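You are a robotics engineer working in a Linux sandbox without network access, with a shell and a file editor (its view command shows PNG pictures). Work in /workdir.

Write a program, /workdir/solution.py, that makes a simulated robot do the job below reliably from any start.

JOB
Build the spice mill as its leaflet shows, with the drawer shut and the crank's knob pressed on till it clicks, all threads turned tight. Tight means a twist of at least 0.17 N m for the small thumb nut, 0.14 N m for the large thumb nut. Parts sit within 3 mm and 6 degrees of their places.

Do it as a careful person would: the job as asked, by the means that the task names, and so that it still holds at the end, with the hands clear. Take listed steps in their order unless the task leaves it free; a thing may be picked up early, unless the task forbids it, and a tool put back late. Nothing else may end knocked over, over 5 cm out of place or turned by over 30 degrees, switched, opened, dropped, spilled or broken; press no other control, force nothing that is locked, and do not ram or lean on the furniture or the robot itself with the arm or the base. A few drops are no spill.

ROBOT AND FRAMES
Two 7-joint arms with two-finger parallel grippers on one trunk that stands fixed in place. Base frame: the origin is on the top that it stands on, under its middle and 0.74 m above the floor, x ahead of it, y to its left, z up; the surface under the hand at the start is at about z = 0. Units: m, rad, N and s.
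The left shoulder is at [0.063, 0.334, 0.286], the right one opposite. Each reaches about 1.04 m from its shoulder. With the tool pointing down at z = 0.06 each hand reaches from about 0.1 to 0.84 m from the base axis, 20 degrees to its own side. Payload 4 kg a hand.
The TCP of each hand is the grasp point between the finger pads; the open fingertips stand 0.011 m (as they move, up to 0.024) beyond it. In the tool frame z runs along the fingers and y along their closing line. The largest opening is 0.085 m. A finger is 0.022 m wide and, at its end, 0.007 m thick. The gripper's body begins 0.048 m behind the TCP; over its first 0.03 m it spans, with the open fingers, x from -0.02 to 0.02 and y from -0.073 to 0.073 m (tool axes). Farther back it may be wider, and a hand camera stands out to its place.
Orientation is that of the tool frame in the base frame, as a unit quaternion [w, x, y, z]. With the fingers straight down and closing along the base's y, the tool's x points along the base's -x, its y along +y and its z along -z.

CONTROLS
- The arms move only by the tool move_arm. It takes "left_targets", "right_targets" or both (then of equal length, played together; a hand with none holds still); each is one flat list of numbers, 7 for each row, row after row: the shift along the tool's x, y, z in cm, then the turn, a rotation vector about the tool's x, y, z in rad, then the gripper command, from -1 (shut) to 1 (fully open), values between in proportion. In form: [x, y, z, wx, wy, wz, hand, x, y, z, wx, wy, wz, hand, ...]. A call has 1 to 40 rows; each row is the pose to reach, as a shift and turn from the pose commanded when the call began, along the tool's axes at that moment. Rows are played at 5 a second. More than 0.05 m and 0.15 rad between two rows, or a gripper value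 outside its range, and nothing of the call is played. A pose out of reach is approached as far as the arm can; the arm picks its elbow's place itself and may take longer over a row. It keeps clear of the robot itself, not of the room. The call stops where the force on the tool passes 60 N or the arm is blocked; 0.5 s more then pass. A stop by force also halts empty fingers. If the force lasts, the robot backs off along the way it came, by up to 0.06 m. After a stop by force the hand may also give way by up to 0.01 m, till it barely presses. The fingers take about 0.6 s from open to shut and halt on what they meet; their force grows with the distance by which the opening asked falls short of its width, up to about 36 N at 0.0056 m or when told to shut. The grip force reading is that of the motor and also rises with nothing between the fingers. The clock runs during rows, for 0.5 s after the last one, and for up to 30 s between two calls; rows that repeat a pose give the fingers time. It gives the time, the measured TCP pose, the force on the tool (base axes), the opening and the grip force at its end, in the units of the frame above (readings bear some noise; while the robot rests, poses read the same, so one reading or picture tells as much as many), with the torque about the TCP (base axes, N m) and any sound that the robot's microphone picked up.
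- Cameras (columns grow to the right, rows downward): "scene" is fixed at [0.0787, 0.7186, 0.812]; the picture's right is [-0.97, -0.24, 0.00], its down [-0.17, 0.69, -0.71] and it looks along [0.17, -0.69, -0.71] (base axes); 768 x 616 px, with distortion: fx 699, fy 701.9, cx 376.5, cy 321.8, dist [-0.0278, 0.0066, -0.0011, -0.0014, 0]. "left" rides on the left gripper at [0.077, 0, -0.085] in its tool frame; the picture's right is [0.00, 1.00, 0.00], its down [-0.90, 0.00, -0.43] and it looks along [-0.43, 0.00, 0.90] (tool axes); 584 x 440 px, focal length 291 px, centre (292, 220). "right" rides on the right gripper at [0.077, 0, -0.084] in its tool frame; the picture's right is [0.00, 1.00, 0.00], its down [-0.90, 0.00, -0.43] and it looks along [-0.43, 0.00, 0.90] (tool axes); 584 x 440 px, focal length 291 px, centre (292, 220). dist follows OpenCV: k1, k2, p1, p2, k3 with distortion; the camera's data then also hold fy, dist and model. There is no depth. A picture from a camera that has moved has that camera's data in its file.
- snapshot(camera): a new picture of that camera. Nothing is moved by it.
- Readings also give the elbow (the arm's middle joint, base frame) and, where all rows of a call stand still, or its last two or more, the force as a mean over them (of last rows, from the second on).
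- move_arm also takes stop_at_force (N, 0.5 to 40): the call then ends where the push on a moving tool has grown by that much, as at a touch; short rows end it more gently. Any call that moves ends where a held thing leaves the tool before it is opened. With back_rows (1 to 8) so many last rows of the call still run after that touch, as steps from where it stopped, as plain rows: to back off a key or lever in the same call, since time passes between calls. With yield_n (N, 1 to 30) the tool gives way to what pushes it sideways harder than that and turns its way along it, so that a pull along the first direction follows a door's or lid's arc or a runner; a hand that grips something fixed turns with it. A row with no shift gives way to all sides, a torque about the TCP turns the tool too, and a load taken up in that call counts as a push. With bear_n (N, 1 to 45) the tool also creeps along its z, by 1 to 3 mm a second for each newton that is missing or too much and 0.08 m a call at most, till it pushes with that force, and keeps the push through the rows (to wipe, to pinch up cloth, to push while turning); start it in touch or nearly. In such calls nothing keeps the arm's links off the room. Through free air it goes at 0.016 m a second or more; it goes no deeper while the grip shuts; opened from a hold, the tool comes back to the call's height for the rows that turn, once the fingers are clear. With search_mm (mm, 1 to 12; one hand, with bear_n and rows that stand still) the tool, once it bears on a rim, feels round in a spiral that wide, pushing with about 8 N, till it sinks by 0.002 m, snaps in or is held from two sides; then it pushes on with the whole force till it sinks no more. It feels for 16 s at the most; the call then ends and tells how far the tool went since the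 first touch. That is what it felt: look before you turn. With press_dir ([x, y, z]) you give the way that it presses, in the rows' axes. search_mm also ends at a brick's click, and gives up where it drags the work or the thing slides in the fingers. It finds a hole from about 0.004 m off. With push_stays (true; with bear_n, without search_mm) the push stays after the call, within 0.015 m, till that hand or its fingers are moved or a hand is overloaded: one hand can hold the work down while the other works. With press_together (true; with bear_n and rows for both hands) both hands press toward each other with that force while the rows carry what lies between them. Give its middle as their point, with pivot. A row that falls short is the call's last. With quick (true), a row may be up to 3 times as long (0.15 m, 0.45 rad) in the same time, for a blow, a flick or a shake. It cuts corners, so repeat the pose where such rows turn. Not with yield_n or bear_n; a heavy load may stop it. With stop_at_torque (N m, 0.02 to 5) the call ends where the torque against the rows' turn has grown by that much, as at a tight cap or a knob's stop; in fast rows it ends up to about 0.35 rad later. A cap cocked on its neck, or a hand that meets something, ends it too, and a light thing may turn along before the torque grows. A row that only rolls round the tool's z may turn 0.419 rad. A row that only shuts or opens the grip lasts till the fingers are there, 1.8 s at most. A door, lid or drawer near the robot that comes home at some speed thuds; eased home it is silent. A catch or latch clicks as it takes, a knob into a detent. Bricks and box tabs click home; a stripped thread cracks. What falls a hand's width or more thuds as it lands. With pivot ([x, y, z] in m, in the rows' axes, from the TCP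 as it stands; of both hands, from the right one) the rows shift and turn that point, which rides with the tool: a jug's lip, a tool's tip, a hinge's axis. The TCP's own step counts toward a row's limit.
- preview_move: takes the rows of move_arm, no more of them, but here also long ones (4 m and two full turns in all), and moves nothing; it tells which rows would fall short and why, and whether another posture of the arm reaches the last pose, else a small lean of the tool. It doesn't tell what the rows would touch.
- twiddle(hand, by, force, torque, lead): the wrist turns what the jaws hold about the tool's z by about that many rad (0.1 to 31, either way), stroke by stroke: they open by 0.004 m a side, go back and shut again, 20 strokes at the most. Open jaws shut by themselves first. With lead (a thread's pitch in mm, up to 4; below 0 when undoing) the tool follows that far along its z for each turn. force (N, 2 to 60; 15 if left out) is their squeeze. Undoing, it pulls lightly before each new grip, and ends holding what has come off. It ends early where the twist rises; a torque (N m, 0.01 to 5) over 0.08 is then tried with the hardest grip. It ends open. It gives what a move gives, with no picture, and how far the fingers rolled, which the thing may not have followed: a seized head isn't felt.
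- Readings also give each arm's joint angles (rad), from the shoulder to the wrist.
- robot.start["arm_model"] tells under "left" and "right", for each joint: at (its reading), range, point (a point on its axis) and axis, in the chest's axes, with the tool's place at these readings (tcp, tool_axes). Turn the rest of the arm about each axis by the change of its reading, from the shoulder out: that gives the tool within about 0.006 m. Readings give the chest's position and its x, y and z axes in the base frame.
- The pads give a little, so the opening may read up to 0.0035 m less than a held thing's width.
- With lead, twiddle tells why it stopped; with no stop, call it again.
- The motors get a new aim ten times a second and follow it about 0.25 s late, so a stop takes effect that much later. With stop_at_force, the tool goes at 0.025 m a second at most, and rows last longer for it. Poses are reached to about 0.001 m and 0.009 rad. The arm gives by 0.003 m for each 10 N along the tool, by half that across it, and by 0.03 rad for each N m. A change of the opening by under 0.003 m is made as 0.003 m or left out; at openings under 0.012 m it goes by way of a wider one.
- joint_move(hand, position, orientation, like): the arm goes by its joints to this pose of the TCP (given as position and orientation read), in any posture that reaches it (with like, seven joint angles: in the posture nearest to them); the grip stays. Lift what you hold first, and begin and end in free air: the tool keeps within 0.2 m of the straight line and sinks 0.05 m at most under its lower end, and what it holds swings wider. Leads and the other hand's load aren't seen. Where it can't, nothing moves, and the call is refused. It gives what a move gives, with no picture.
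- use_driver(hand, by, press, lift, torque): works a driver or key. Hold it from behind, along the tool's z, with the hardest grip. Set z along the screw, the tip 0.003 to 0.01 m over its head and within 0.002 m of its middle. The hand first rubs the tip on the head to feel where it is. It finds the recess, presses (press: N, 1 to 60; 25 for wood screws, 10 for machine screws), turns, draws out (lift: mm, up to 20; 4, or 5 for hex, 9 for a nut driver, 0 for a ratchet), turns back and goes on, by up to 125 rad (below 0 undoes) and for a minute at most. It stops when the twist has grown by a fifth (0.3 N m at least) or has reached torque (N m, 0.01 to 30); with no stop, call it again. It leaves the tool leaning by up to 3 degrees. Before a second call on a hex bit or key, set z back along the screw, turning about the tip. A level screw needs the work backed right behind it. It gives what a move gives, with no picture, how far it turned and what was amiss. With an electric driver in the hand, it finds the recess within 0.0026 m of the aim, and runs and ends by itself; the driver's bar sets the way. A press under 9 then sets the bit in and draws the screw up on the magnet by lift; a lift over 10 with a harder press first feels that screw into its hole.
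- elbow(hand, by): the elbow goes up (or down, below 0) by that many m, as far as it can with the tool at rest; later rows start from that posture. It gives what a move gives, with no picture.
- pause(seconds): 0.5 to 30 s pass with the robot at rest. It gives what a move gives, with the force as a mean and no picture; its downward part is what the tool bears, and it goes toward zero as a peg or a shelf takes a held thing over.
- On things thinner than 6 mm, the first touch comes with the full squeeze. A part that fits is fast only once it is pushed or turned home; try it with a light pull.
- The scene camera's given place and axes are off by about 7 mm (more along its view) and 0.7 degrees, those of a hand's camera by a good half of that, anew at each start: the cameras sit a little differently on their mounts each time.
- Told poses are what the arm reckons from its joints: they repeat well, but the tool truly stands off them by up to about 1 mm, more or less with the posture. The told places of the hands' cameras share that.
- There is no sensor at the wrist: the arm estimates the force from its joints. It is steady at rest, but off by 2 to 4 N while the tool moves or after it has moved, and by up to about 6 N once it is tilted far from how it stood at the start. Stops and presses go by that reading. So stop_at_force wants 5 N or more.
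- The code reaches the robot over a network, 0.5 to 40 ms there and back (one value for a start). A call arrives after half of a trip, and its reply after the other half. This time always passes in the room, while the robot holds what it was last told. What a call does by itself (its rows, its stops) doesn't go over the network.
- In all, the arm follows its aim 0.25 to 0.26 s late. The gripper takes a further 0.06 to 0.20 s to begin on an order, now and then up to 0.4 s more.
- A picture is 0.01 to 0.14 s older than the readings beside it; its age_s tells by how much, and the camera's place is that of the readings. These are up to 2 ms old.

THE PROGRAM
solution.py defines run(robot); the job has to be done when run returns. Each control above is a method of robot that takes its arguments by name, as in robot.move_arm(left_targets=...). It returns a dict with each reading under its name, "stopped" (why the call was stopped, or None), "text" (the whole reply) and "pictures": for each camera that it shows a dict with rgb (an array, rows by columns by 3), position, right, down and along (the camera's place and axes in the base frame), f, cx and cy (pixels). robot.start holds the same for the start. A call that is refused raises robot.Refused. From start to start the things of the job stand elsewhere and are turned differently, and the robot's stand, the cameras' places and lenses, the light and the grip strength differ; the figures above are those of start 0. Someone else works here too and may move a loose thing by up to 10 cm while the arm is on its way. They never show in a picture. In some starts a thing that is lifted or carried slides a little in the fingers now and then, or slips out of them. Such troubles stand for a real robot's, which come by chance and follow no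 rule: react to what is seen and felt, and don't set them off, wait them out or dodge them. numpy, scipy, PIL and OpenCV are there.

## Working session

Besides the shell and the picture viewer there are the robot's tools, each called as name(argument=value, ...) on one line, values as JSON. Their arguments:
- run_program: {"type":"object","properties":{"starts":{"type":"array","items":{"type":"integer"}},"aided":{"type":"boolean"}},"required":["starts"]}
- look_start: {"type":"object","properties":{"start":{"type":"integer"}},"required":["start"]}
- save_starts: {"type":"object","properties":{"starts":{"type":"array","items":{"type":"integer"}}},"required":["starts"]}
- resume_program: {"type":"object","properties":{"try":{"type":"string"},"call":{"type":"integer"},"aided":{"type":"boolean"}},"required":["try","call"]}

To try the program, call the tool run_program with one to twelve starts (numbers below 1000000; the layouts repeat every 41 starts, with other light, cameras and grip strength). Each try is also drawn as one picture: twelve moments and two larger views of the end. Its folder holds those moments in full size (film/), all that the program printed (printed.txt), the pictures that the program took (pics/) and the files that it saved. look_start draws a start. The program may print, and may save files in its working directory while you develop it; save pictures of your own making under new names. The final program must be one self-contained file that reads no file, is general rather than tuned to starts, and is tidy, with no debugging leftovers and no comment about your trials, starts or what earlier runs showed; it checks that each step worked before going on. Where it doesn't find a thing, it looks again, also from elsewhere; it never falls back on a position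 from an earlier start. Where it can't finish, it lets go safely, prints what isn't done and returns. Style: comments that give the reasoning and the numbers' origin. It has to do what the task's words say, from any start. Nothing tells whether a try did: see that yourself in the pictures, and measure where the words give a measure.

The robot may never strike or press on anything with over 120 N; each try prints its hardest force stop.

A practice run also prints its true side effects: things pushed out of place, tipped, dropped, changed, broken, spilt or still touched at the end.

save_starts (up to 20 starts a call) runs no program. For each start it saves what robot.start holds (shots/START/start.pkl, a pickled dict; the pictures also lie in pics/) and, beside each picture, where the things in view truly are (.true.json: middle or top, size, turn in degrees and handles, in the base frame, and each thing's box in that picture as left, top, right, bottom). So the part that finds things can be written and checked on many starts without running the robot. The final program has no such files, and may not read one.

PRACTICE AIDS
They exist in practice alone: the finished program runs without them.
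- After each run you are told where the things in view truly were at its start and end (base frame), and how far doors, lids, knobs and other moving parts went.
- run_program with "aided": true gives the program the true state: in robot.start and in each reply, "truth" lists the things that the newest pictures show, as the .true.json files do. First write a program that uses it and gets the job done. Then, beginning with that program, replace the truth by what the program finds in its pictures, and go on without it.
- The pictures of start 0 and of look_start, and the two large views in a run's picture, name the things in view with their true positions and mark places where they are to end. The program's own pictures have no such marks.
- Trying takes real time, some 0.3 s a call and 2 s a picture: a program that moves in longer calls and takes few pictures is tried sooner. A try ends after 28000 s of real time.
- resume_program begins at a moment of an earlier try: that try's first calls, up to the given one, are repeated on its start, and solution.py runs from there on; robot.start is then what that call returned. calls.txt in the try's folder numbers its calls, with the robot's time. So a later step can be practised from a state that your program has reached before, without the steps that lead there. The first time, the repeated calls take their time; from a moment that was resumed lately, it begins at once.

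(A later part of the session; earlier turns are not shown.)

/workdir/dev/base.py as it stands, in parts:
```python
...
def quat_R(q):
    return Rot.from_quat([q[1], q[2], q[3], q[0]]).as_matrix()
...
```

run_program(starts=[0])

```text
start 0: the program ran to its end; ended at 71 s after 85 calls; force stops 0; side effects: none; picture: runs/004_start0/film.png
truly, at the start (base frame, m): mill drawer middle [0.228, 0.168, 0.019], turned 116.0 degrees; lower burr middle [0.155, -0.204, 0.007], turned 97.0 degrees; copper bush middle [0.431, -0.26, 0.005], turned 90.0 degrees; upper burr middle [0.244, -0.009, 0.051], turned 142.0 degrees; green burr ring middle [0.46, -0.33, 0.018], turned -109.0 degrees; hopper middle [0.378, 0.215, 0.023], turned -83.0 degrees; pillar middle [0.426, -0.012, 0.018], turned 20.0 degrees; red fibre washer middle [0.235, 0.082, 0.004], turned -166.0 degrees; pillar middle [0.247, -0.095, 0.018], turned -42.0 degrees; red fibre washer middle [0.478, 0.079, 0.004], turned -12.0 degrees; hopper lid middle [0.448, -0.121, 0.011], turned -146.0 degrees; crank middle [0.366, -0.284, 0.014], turned 71.0 degrees; steel collar middle [0.249, -0.28, 0.004], turned -37.0 degrees; small thumb nut middle [0.182, 0.076, 0.007], turned 83.0 degrees; small thumb nut middle [0.248, 0.344, 0.007], turned 76.0 degrees; large thumb nut middle [0.251, -0.157, 0.007], turned -129.0 degrees
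truly, at the end (base frame, m): mill drawer middle [0.228, 0.168, 0.019], turned 116.0 degrees; lower burr middle [0.155, -0.204, 0.007], turned 97.0 degrees; copper bush middle [0.431, -0.26, 0.005], turned 90.0 degrees; upper burr middle [0.244, -0.009, 0.051], turned 142.0 degrees; green burr ring middle [0.46, -0.33, 0.018], turned -109.0 degrees; hopper middle [0.378, 0.215, 0.023], turned -83.0 degrees; pillar middle [0.426, -0.012, 0.018], turned 20.0 degrees; red fibre washer middle [0.235, 0.082, 0.004], turned -166.0 degrees; pillar middle [0.247, -0.095, 0.018], turned -42.0 degrees; red fibre washer middle [0.478, 0.079, 0.004], turned -12.0 degrees; hopper lid middle [0.448, -0.121, 0.011], turned -146.0 degrees; crank middle [0.298, -0.343, 0.014], turned 73.0 degrees; steel collar middle [0.249, -0.28, 0.004], turned -37.0 degrees; small thumb nut middle [0.182, 0.076, 0.007], turned 83.0 degrees; small thumb nut middle [0.248, 0.344, 0.007], turned 76.0 degrees; large thumb nut middle [0.251, -0.157, 0.007], turned -129.0 degrees
dt 1.4 []
goto right [0.378 0.215 0.24 ] err mm [-0.5 -0.7  0. ] rot [0.    0.002 0.   ] None F [0.3, -1.4, 0.5] gap 0.0851 clock 42.2 dt 1.5 []
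goto right [0.288 0.344 0.24 ] err mm [ 21.4 -32.9   0.5] rot [ 0.006 -0.006  0.004] None F [1.0, -0.2, 1.4] gap 0.0851 clock 44.9 dt 2.5 []
goto right [0.248 0.344 0.04 ] err mm [-0.5  0.7  0.9] rot [0.002 0.    0.004] None F [1.0, -1.9, 0.4] gap 0.0851 clock 46.9 dt 1.7 []
goto right [0.248 0.344 0.24 ] err mm [ -0.8  -1.  -30.7] rot [ 0.004  0.002 -0.004] None F [1.5, 2.2, 0.6] gap 0.0851 clock 48.9 dt 1.8 []
goto right [0.3  0.33 0.24] err mm [-40.2   8.1 -24.5] rot [ 0.008  0.    -0.004] None F [-2.0, 1.5, -0.1] gap 0.0851 clock 49.9 dt 1.0 []
goto right [0.268 0.168 0.24 ] err mm [ 0.1  1.1 -0.3] rot [0.    0.002 0.   ] None F [0.0, -1.8, 1.3] gap 0.0851 clock 52.8 dt 2.7 []
goto right [0.228 0.168 0.07 ] err mm [-0.2 -0.3 -0.1] rot [-0.002 -0.006  0.   ] None F [0.4, -0.6, -1.0] gap 0.0851 clock 54.5 dt 1.5 []
goto right [0.228 0.168 0.24 ] err mm [ 0.9 -0.7  0.8] rot [0.002 0.002 0.   ] None F [1.6, 0.7, 1.0] gap 0.0851 clock 56.0 dt 1.6 []
goto right [0.24  0.079 0.24 ] err mm [-0.4  0.  -0.2] rot [0.004 0.    0.   ] None F [-1.1, 1.6, 0.4] gap 0.0851 clock 57.2 dt 1.2 []
goto right [0.2   0.079 0.06 ] err mm [-0.3 -0.5 -1. ] rot [-0.002  0.004  0.   ] None F [1.2, 0.3, 0.5] gap 0.0851 clock 58.7 dt 1.4 []
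goto right [0.2   0.079 0.24 ] err mm [-0.5 -0.1  0.7] rot [-0.002 -0.004  0.   ] None F [0.0, 0.7, -0.4] gap 0.0851 clock 60.3 dt 1.4 []
goto right [ 0.284 -0.009  0.24 ] err mm [ 0.4  0.6 -0.2] rot [ 0.    -0.002  0.002] None F [-0.7, 1.4, -0.8] gap 0.0851 clock 61.6 dt 1.2 []
goto right [ 0.244 -0.009  0.135] err mm [-0.3 -0.2  0.3] rot [ 0.    -0.002  0.002] None F [1.2, 0.7, 0.7] gap 0.0851 clock 62.9 dt 1.1 []
goto right [ 0.244 -0.009  0.24 ] err mm [ 0.8 -0.2  0.9] rot [0.004 0.002 0.   ] None F [0.9, 0.0, 1.1] gap 0.0851 clock 64.0 dt 1.0 []
goto right [ 0.291 -0.157  0.24 ] err mm [-0.1 -0.6 -0.5] rot [0.004 0.006 0.   ] None F [-0.6, 0.8, 0.8] gap 0.0851 clock 65.3 dt 1.6 []
goto right [ 0.251 -0.157  0.09 ] err mm [-0.9 -0.5  0.5] rot [-0.008  0.     0.   ] None F [-0.6, -0.7, 2.3] gap 0.0851 clock 66.7 dt 1.3 []
goto right [ 0.251 -0.157  0.24 ] err mm [ 0.   0.  -0.2] rot [ 0.002 -0.004  0.   ] None F [0.6, -0.6, 0.8] gap 0.0851 clock 68.2 dt 1.4 []
goto right [ 0.385 -0.06   0.26 ] err mm [ 0.2 -0.5  0.2] rot [-0.004 -0.002 -0.002] None F [0.3, -0.7, -1.1] gap 0.0851 clock 70.5 dt 1.9 []
```

```bash
cd /workdir; head -c 6000 runs/004_start0/printed.txt | cut -c1-700; cat > mont.py <<'E'
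import sys
from PIL import Image, ImageDraw
def mont(files,out,cols=3,scale=1,box=None):
    ims=[Image.open(f).convert('RGB') for f in files]
    if box: ims=[i.crop(box) for i in ims]
    if scale!=1: ims=[i.resize((int(i.width*scale),int(i.height*scale)),Image.BICUBIC) for i in ims]
    w=max(i.width for i in ims);h=max(i.height for i in ims)
    W=Image.new('RGB',(w*cols,h*((len(ims)+cols-1)//cols)))
    for k,i in enumerate(ims):
        ImageDraw.Draw(i).text((3,3),files[k].split('/')[-1][:-4],fill=(255,255,0))
        W.paste(i,(w*(k%cols),h*(k//cols)))
    W.save(out)
if __name__=='__main__':
    out,cols,scale=sys.argv[1],int(sys.argv[2]),float(sys.argv[3])
    box=None;fs=sys.argv[4:]
    if ',' in fs[0]: box=tuple(map(int,fs[0].split(',')));fs=fs[1:]
    mont(fs,out,cols,scale,box)
E
cd runs/004_start0; python3 ../../mont.py ../../v/a.png 3 1 lo_*.png;  python3 ../../mont.py ../../v/b.png 3 1 hi_{lburr,knob,pillar,hob,mill,lnut}.png
```

```text
goto left [0.2  0.55 0.45] err mm [-0.1  0.1 -0.3] rot [-0.0009  0.0018 -0.0022] None F [0.0, -0.2, -1.2] gap 0.0851 clock 3.3 dt 2.8 []
goto right [ 0.36 -0.3   0.3 ] err mm [-0.2 -0.3 -0.1] rot [0.    0.002 0.002] None F [0.9, -0.7, 0.1] gap 0.0851 clock 4.7 dt 1.3 []
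{'stopped': None, 'text': 'right hand would fall short: row 1 (row 1: joint 4 at its end (1 is at the shoulder); short by 0.124 m and 0.0 rad; no clear posture reaches the last pose from here; it does with the tool turned by [-0.367, 0.367, 0.0] rad about the base axes)', 'right hand would fall short': 'row 1 (row 1: joint 4 at its end (1 is at the shoulder); short by 0.124 m and 0.0 rad; no clear posture reaches the last pose from here; it does with the tool turned by [-0.367, 0.367, 0.0] rad about the base axes)', 'pictures': {}}
0.09 0.35 right hand would fall short: row 1 (row 1: joint 4 at its end (1 is at the shoulder); short by 0.074 m and 0.07 rad; no clear posture reaches the last pose from here; it does with the tool turned by [-0.175, 0.192, 0.07] rad about the base axes)
0.09 0.55 every row is in reach
0.09 0.75 every row is in reach
0.12 0.35 right hand would fall short: row 1 (row 1: joint 3, 4, 7 at its end (1 is at the shoulder); short by 0.037 m and 0.035 rad; no clear posture reaches the last pose from here; it does with the tool turned by [-0.244, 0.0, 0.087] rad about the base axes)
0.12 0.55 every row is in reach
0.12 0.75 every row is in reach
0.16 0.35 every row is in reach
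0.16 0.55 every row is in reach
0.16 0.75 every row is in reach
0.2 0.35 every row is in reach
0.2 0.55 every row is in reach
0.2 0.75 every row is in reach
goto right [ 0.255 -0.204  0.24 ] err mm [-0.5  0.9 -0.8] rot [-0.004 -0.004  0.002] None F [1.5, -0.4, 2.7] gap 0.0851 clock 6.2 dt 1.2 []
goto right [ 0.3   -0.335  0.24 ] err mm [ 0.2 -0.8 -0.4] rot [ 0.008  0.002 -0.006] None F [0.1, 1.2, 0.9] gap 0.0851 clock 7.7 dt 1.5 []
goto right [ 0.289 -0.28   0.24 ] err mm [-0.2  0.1 -0.3] rot [-0.006 -0.004  0.002] None F [1.1, -2.0, 1.4] gap 0.0851 clock 8.6 dt 0.8 []
goto right [ 0.299 -0.28   0.1  ] err mm [-0.9  0.3  0.2] rot [0.    0.002 0.002] None F [1.9, -0.1, 1.8] gap 0.0851 clock 10.8 dt 2.0 []
goto right [ 0.299 -0.28   0.24 ] err mm [ 0.5 -0.4  0.2] rot [ 0.    -0.004  0.002] None F [-0.9, -1.1, 1.5] gap 0.0851 clock 12.2 dt 1.3 []
goto right [ 0.406 -0.284  0.24 ] err mm [ 0.4 -1.  -0.9] rot [ 0.     0.006 -0.006] None F [-0.2, 1.0, 0.6] gap 0.0851 clock 13.4 dt 1.4 []
goto right [ 0.366 -0.284  0.05 ] err mm [-0.3  1.4 -0.3] rot [0.002 0.    0.004] None F [0.2, 0.1, 1.5] gap 0.0851 clock 15.0 dt 1.7 []
goto right [ 0.366 -0.284  0.24 ] err mm [ 0.2 -0.3  1.3] rot [ 0.004  0.    -0.004] None F [0.7, -0.6, 3.5] gap 0.0851 clock 16.5 dt 1.6 []
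goto right [ 0.471 -0.26   0.24 ] err mm [ 0.3 -0.1 -0.7] rot [-0.004  0.002 -0.004] None F [-0.9, -2.4, -0.2] gap 0.0851 clock 17.6 dt 1.1 []
goto right [ 0.431 -0.26   0.05 ] err mm [ 0.2 -0.1 -0.1] rot [-0.002 -0.002  0.004] None F [1.0, 0.7, 0.4] gap 0.0851 clock 19.2 dt 1.3 []
goto right [ 0.431 -0.26   0.24 ] err mm [-0.3 -0.6  0.8] rot [ 0.002 -0.004  0.006] None F [1.5, -0.1, 0.1] gap 0.0851 clock 20.7 dt 1.4 []
goto right [ 0.5  -0.33  0.24] err mm [ 0.  -0.9 -1.7] rot [ 0.002  0.002 -0.006] None F [1.6, -0.3, 1.1] gap 0.0851 clock 22.0 dt 1.2 []
goto right [ 0.46 -0.33  0.06] err mm [-0.8  0.6  0.4] rot [-0.004  0.004  0.004] None F [2.1, 0.9, -0.1] gap 0.0851 clock 23.6 dt 1.3 []
goto right [ 0.46 -0.33  0.24] err mm [ 0.1 -0.6  0.5] rot [ 0.     0.    -0.006] None F [-0.5, -0.1, -1.7] gap 0.0851 clock 25.2 dt 1.6 []
goto right [ 0.488 -0.121  0.24 ] err mm [-0.8 -0.5  0.1] rot [ 0.002 -0.004  0.002] None F [2.0, 0.4, 1.8] gap 0.0851 clock 27.7 dt 2.3 []
goto right [ 0.448 -0.121  0.12 ] err mm [0.3 1.  0.7] rot [0.    0.002 0.002] None F [0.9, 0.5, 1.6] gap 0.0851 clock 29.8 dt 1.9 []
goto right [ 0.448 -0.121  0.24 ] err mm [-0.3 -0.5 -0.4] rot [0. 0. 0.] None F [0.0, 0.6, -0.5] gap 0.0851 clock 31.0 dt 1.1 []
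goto right [ 0.466 -0.012  0.24 ] err mm [-0.2  0.8 -0.1] rot [-0.004  0.004  0.   ] None F [-0.8, 0.0, 1.4] gap 0.0851 clock 32.1 dt 1.1 []
goto right [0.518 0.079 0.24 ] err mm [ 0.5 -0.9  0.4] rot [ 0.004 -0.004 -0.002] None F [0.1, -0.2, 0.7] gap 0.0851 clock 33.4 dt 1.2 []
goto right [0.478 0.079 0.03 ] err mm [-0.1  0.2  0.9] rot [ 0.002 -0.002 -0.002] None F [0.1, -0.6, 1.9] gap 0.0851 clock 35.1 dt 1.6 []
goto right [0.478 0.079 0.24 ] err mm [ 0.4 -0.2 -1.5] rot [-0.002  0.     0.   ] None F [1.2, -0.8, -0.5] gap 0.0851 clock 37.6 dt 2.1 []
goto right [0.418 0.215 0.24 ] err mm [-1.7  0.2  0.2] rot [-0.002  0.002  0.   ] None F [1.4, 0.0, 1.2] gap 0.0851 clock 39.1 dt 1.2 []
goto right [0.378 0.215 0.075] err mm [1.2 0.6 0.5] rot [0. 0. 0.] None F [0.8, -0.6, 0.9] gap 0.0851 clock 40.7 dt 1.4 []
goto right [0.378 0.215 0.24 ] err mm [-0.5 -0.7  0. ] rot [0.    0.002 0.   ] None F [0.3, -1.4, 0.5] gap 0.0851 clock 42.2 dt 1.5 []
goto right [0.288 0.344 0.24 ] err mm [ 21.4 -32.9   0.5] rot [ 0.006 -0.006  0.004] None F [1.0, -0.2, 1.4] gap 0.0851 clock 44.9 dt 2.5 []
goto right [0.248 0.344 0.04 ] err mm [-0.5  0.7  0.9] rot [0.002 0.    0.004] None F [1.0, -1.9, 0.4] gap 0.0851 clock 46.9 dt 1.7 []
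goto right [0.248 0.344 0.24 ] err mm [ -0.8  -1.  -30.7] rot [ 0.004  0.002 -0.004] None F [1.5, 2.2, 0.6] gap 0.0851 clock 48.9 dt 1.8 []
goto right [0.3  0.33 0.24] err mm [-40.2   8.1 -24.5] rot [ 0.008  0.    -0.004] None F [-2.0, 1.5, -0.1] gap 0.0851 clock 49.9 dt 1.0 []
goto right [0.268 0.168 0.24 ] err mm [ 0.1  1.1 -0.3] rot [0.    0.002 0.   ] None F [0.0, -1.8, 1.3] gap 0.0851 clock 52.8 dt 2.7 []
goto right [0.228 0.168 0.07 ] err mm [-0.2 -0.3 -0.1] rot [-0.002 -0.006  0.   ] None F [0.4, -0.6, -1.0] gap 0.0851 clock 54.5 dt 1.5 []
goto right [0.228 0.168 0.24 ] err mm [ 0.9 -0.7  0.8] rot [0.002 0.002 0.   ] None F [1.6, 0.7, 1.0] gap 0.0851 clock 56.0 dt 1.6 []
goto right [0.24  0.079 0.24 ] err mm [-0.4  0.  -0.2] rot [0.004 0.    0.   ] No
```

View /workdir/v/a.png

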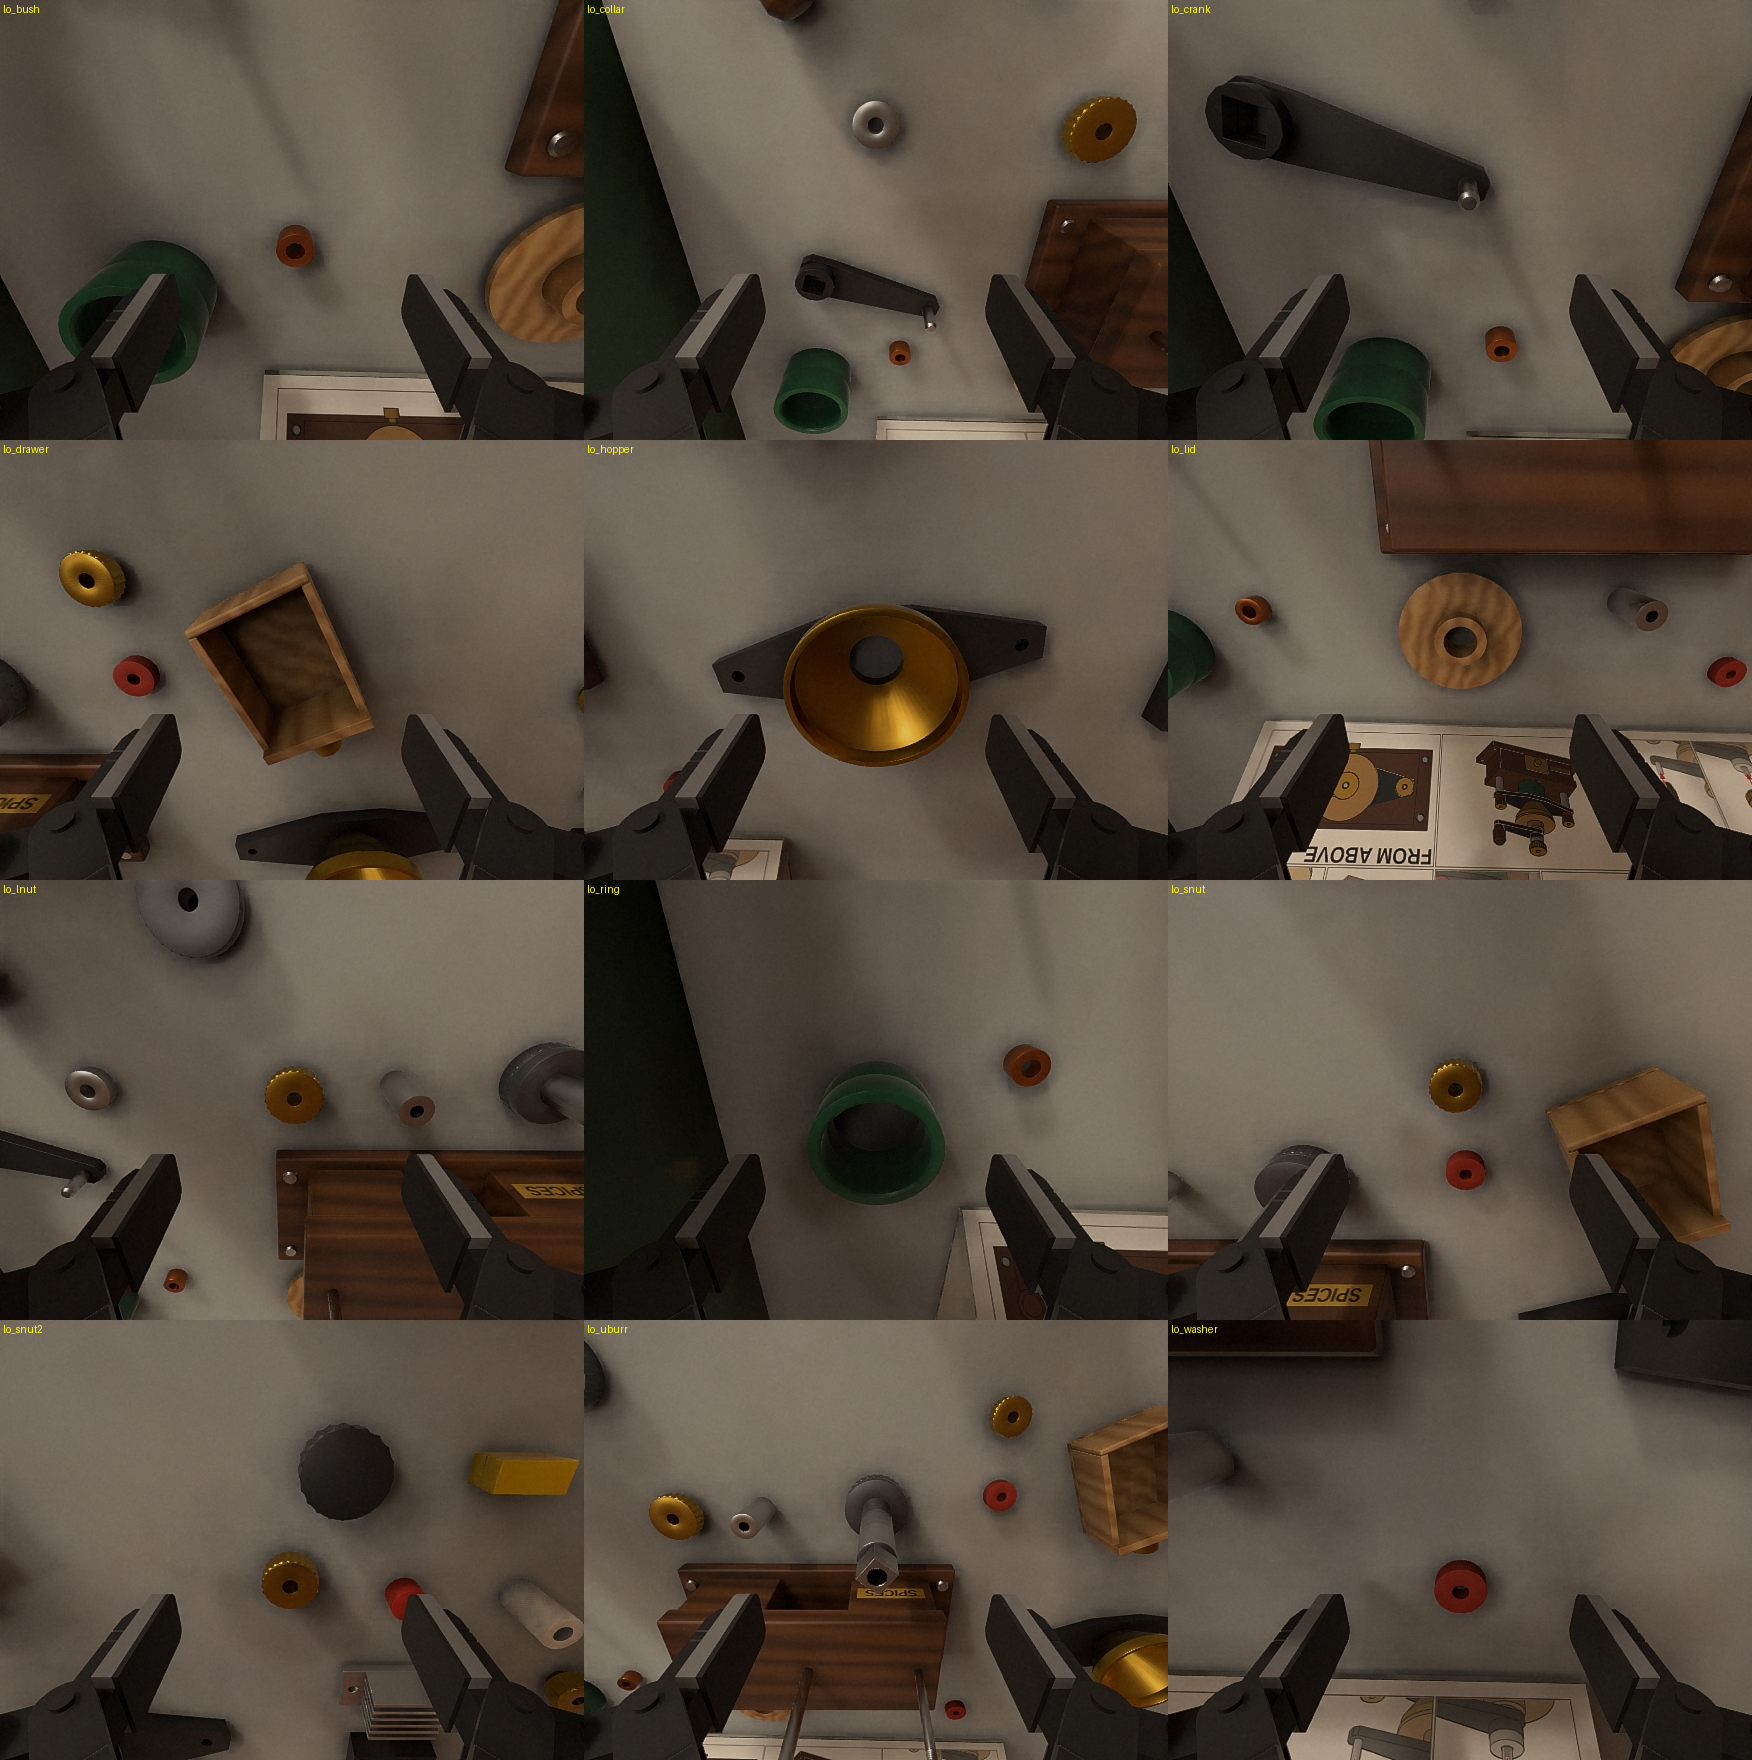

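View /workdir/v/b.png

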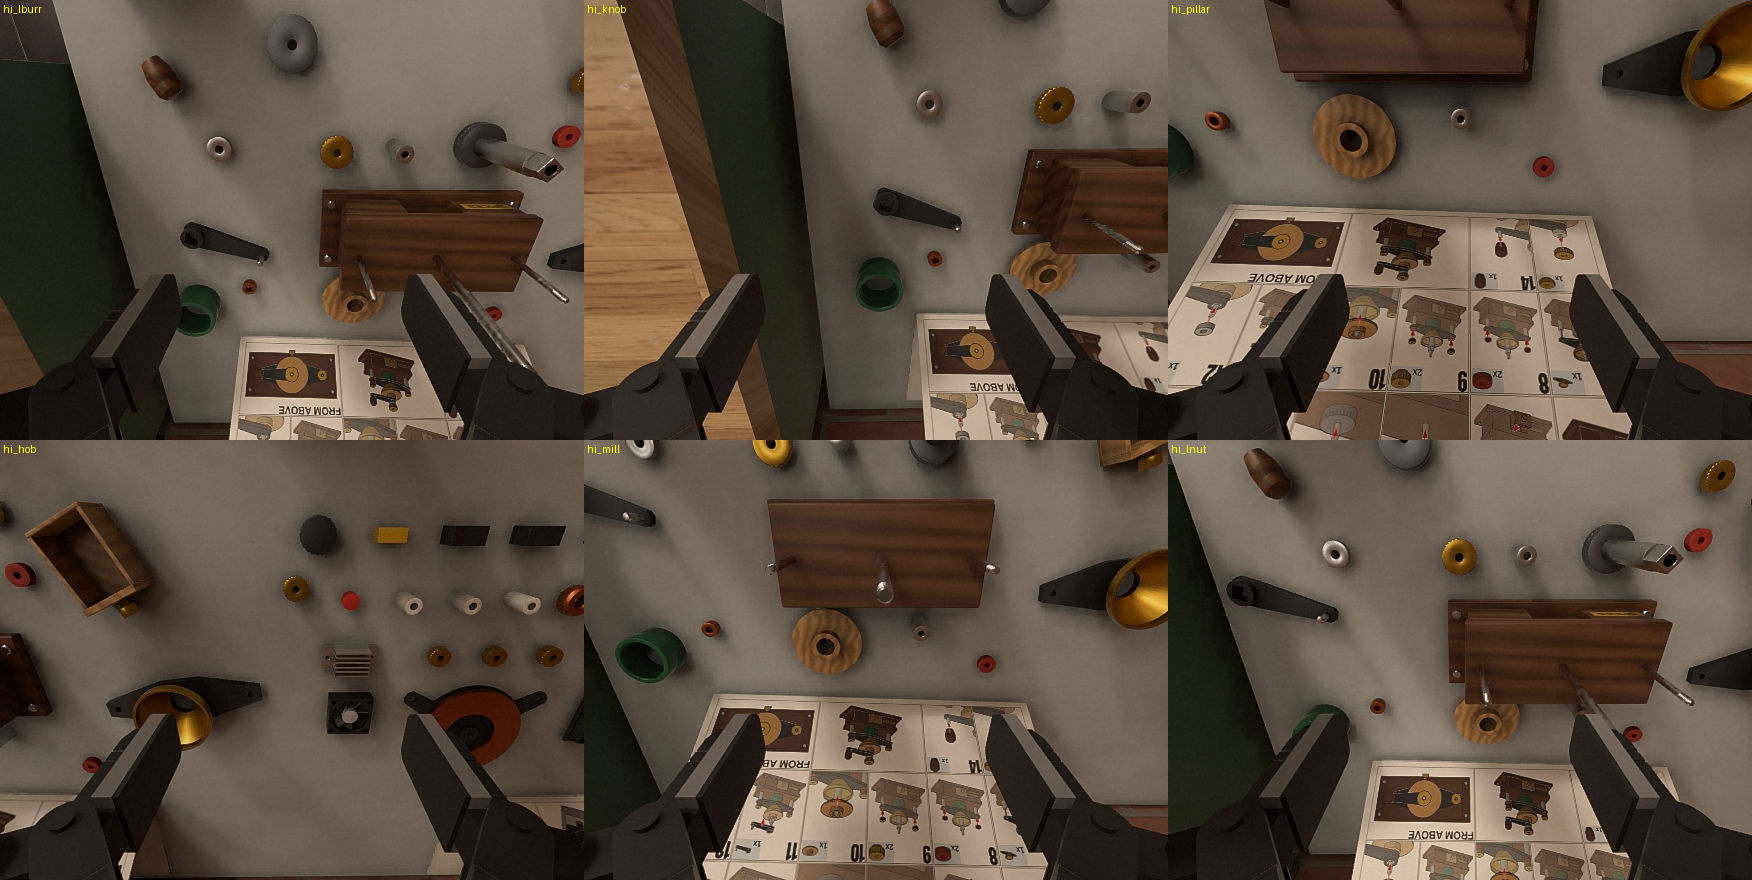

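View /workdir/runs/004_start0/film.png

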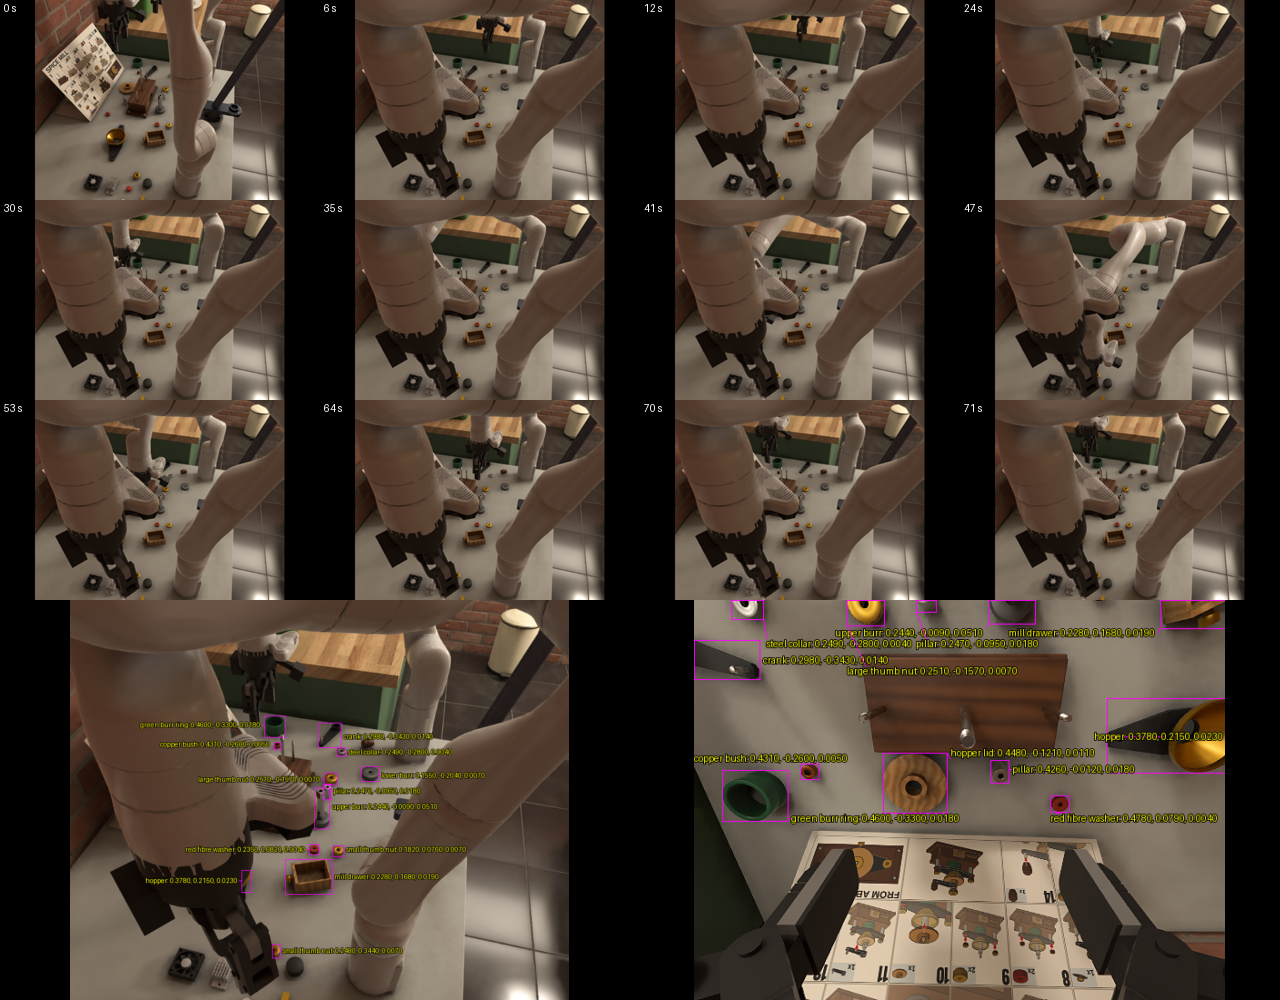

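```bash
cd /workdir; cat > t1.py <<'E'
import pickle,numpy as np,cv2
exec(open('dev/base.py').read())
ims=[]
for s in range(12):
    d=pickle.load(open(f'shots/{s}/start.pkl','rb'))
    p=d['pictures']['right'];R=quat_R(d['right_orientation'])
    C=np.array([p['right'],p['down'],p['along']]).T
    print(s,np.round(R.T@(p['position']-d['right_position'])*1000,1),np.round((R.T@C).T.ravel(),3),p['rgb'].mean((0,1)).round())
    cv2.imwrite(f'v/s{s}.png',p['rgb'][:,:,::-1])
E
python3 t1.py; python3 mont.py v/a.png 3 1 v/s{1,2,3,4,5,6,7,8,9,10,11}.png
```

```text
0 [ 78.1   1.6 -84.6] [ 0.001  1.    -0.    -0.903  0.    -0.43  -0.43   0.001  0.903] [91. 76. 61.]
1 [ 78.    2.3 -84.6] [-0.001  1.    -0.001 -0.903 -0.001 -0.43  -0.43   0.001  0.903] [107.  92.  66.]
2 [ 77.9   1.7 -84.6] [-0.     1.    -0.001 -0.903 -0.001 -0.43  -0.43   0.001  0.903] [99. 83. 64.]
3 [ 78.2   1.6 -84.5] [ 0.002  1.    -0.001 -0.903  0.001 -0.431 -0.431  0.001  0.903] [120.  99.  75.]
4 [ 77.6   1.9 -84.4] [-0.     1.     0.002 -0.903  0.    -0.429 -0.429 -0.002  0.903] [114.  98.  77.]
5 [ 78.    1.8 -84.5] [-0.002  1.    -0.    -0.903 -0.002 -0.43  -0.43  -0.     0.903] [114.  92.  66.]
6 [ 78.3   2.  -84.7] [ 0.     1.    -0.001 -0.903 -0.    -0.43  -0.43   0.001  0.903] [135. 112.  88.]
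7 [ 77.8   1.6 -84.8] [-0.     1.     0.001 -0.902 -0.    -0.431 -0.431 -0.001  0.902] [119. 103.  85.]
8 [ 78.2   1.9 -84.7] [-0.     1.     0.002 -0.902  0.    -0.432 -0.432 -0.002  0.902] [125. 105.  75.]
9 [ 78.2   2.2 -84.6] [ 0.001  1.    -0.001 -0.902  0.001 -0.431 -0.431  0.001  0.902] [112.  95.  75.]
10 [ 78.    1.7 -84.9] [ 0.002  1.    -0.001 -0.904  0.001 -0.428 -0.428  0.001  0.904] [105.  94.  77.]
11 [ 77.8   2.  -84.5] [ 0.     1.     0.001 -0.903  0.    -0.43  -0.43  -0.001  0.903] [116.  95.  70.]
```

View /workdir/v/a.png

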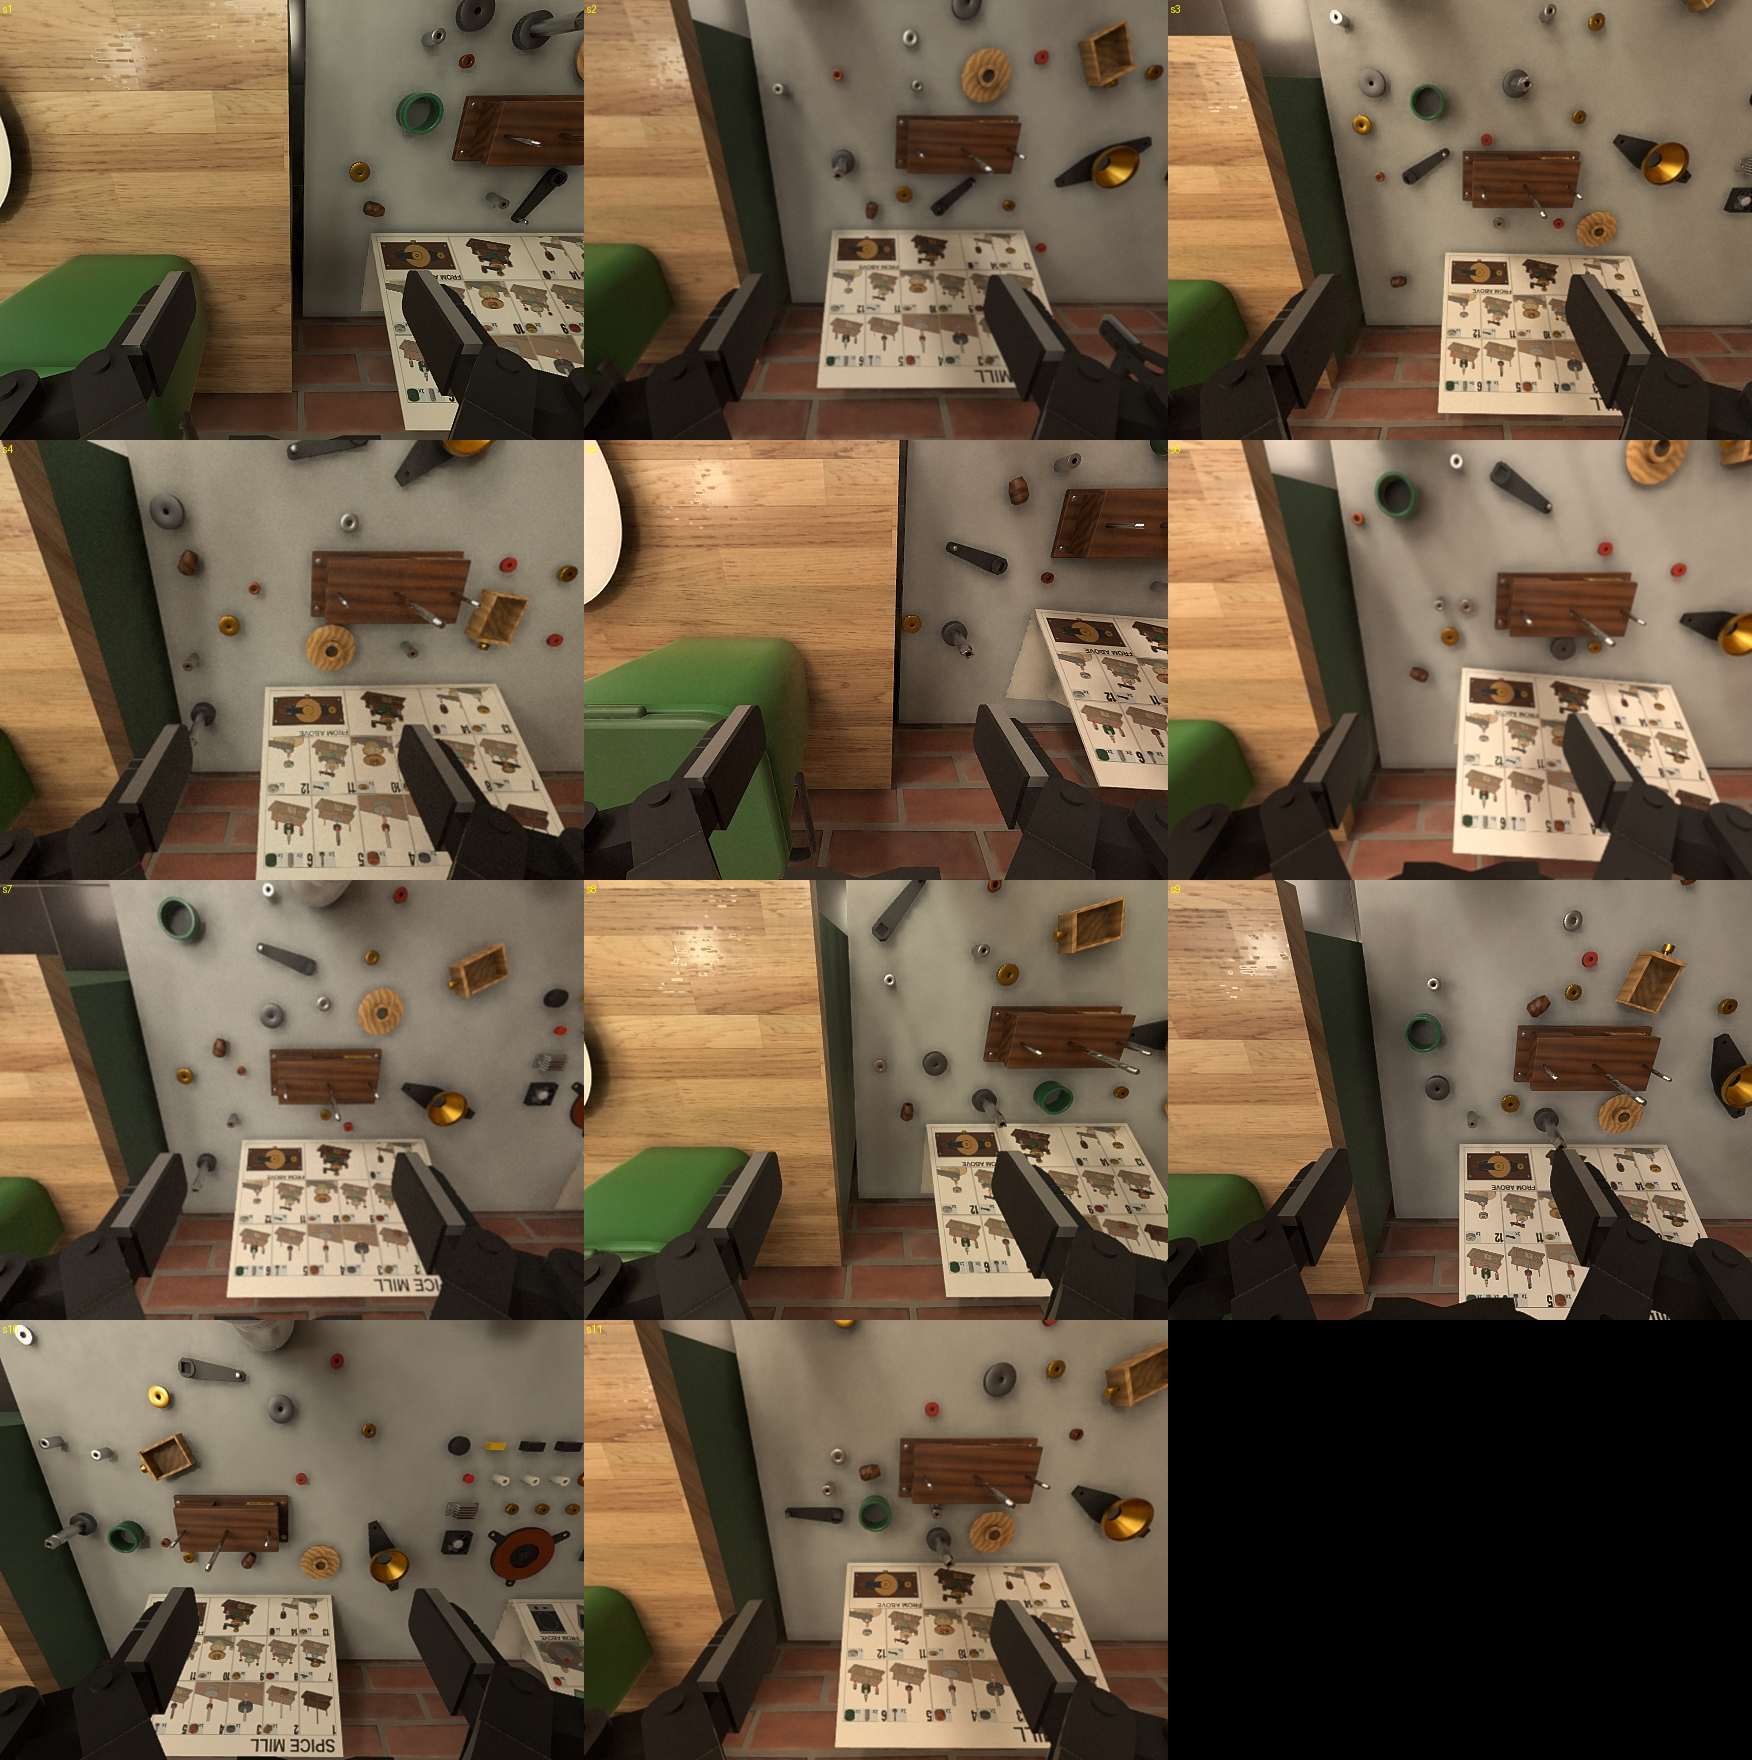

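```bash
cd /workdir
cat > t2.py <<'E'
import pickle,numpy as np,cv2
def rect(p,z,x0=-0.05,x1=0.8,y0=-1.0,y1=0.6,res=0.004):
    X,Y=np.meshgrid(np.arange(x1,x0,-res),np.arange(y1,y0,-res),indexing='ij')
    d=np.stack([X,Y,np.full_like(X,z)],-1)-p['position']
    a=d@p['along'];u=p['cx']+p['f']*(d@p['right'])/a;v=p['cy']+p['f']*(d@p['down'])/a
    u[a<0.01]=-9
    return cv2.remap(p['rgb'],u.astype('f4'),v.astype('f4'),cv2.INTER_LINEAR),X,Y
for s in range(40):
    d=pickle.load(open(f'shots/{s}/start.pkl','rb'))
    out=[]
    for c in ('left','right'):
        im,X,Y=rect(d['pictures'][c],0.06);im=im.astype('f4')+1
        r,g,b=im[...,0],im[...,1],im[...,2]
        m=((r/g>1.45)&(r/b>1.9)&(r<140)&(r>25)&(X<0.56)).astype('f4')
        sc=cv2.blur(m,(45,21))*2-cv2.blur(m,(75,51))*2
        i=np.unravel_index(sc.argmax(),sc.shape)
        out.append((round(float(sc[i]),2),round(X[i],3),round(Y[i],3)))
    print(s,*[' '.join(map(str,o)) for o in out],sep=' | ')
E
python3 t2.py | paste - - | column -t -s$'\t'
```

```text
bash: column: command not found
```

```bash
cd /workdir; python3 t2.py | paste - -
```

```text
0 | 1.13 0.34 -0.036 | 1.16 0.324 -0.068	1 | 0.49 0.4 -0.092 | 1.33 0.384 -0.152
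2 | 0.61 0.348 -0.032 | 1.24 0.328 -0.068	3 | 0.85 0.4 -0.084 | 1.25 0.38 -0.116
4 | 0.39 0.404 -0.004 | 1.25 0.396 -0.116	5 | 0.35 0.344 0.112 | 1.25 0.34 -0.112
6 | 0.99 0.344 -0.04 | 1.29 0.332 -0.064	7 | 0.91 0.4 -0.26 | 1.3 0.388 -0.308
8 | 1.12 0.396 -0.092 | 1.2 0.388 -0.14	9 | 1.12 0.396 -0.08 | 1.13 0.392 -0.116
10 | 0.68 0.392 -0.376 | 1.25 0.38 -0.4	11 | 0.33 0.432 0.216 | 1.24 0.328 -0.064
12 | 0.94 0.348 -0.032 | 1.28 0.344 -0.048	13 | 0.48 0.388 0.072 | 1.22 0.34 -0.084
14 | 1.2 0.352 -0.04 | 1.24 0.328 -0.076	15 | 1.06 0.4 -0.2 | 1.21 0.376 -0.216
16 | 1.25 0.396 -0.176 | 1.28 0.376 -0.216	17 | 0.58 0.464 0.084 | 1.14 0.384 -0.552
18 | 1.18 0.396 -0.088 | 1.26 0.392 -0.16	19 | 1.31 0.4 -0.104 | 1.21 0.376 -0.128
20 | 1.07 0.396 -0.088 | 1.22 0.38 -0.16	21 | 0.6 0.352 -0.036 | 1.22 0.332 -0.08
22 | 0.75 0.344 -0.032 | 1.23 0.344 -0.068	23 | 0.54 0.392 -0.06 | 1.29 0.392 -0.104
24 | 1.25 0.388 -0.104 | 1.17 0.376 -0.164	25 | 0.68 0.396 -0.076 | 1.28 0.372 -0.116
26 | 0.7 0.396 -0.264 | 1.26 0.396 -0.312	27 | 0.6 0.464 0.296 | 1.25 0.396 -0.328
28 | 0.71 0.396 -0.26 | 1.23 0.396 -0.324	29 | 0.38 0.428 0.44 | 1.29 0.336 -0.16
30 | 0.56 0.4 -0.084 | 1.23 0.388 -0.104	31 | 1.07 0.352 -0.052 | 1.13 0.324 -0.092
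32 | 0.6 0.46 0.12 | 1.15 0.396 -0.504	33 | 0.75 0.396 -0.176 | 1.2 0.388 -0.224
34 | 1.16 0.392 -0.196 | 1.21 0.384 -0.22	35 | 0.57 0.46 0.304 | 1.27 0.384 -0.292
36 | 0.86 0.396 -0.448 | 1.27 0.396 -0.5	37 | 1.26 0.348 -0.052 | 1.28 0.332 -0.06
38 | 0.66 0.384 -0.32 | 0.96 0.352 -0.532	39 | 0.23 0.556 -0.16 | 1.27 0.324 -0.076
```

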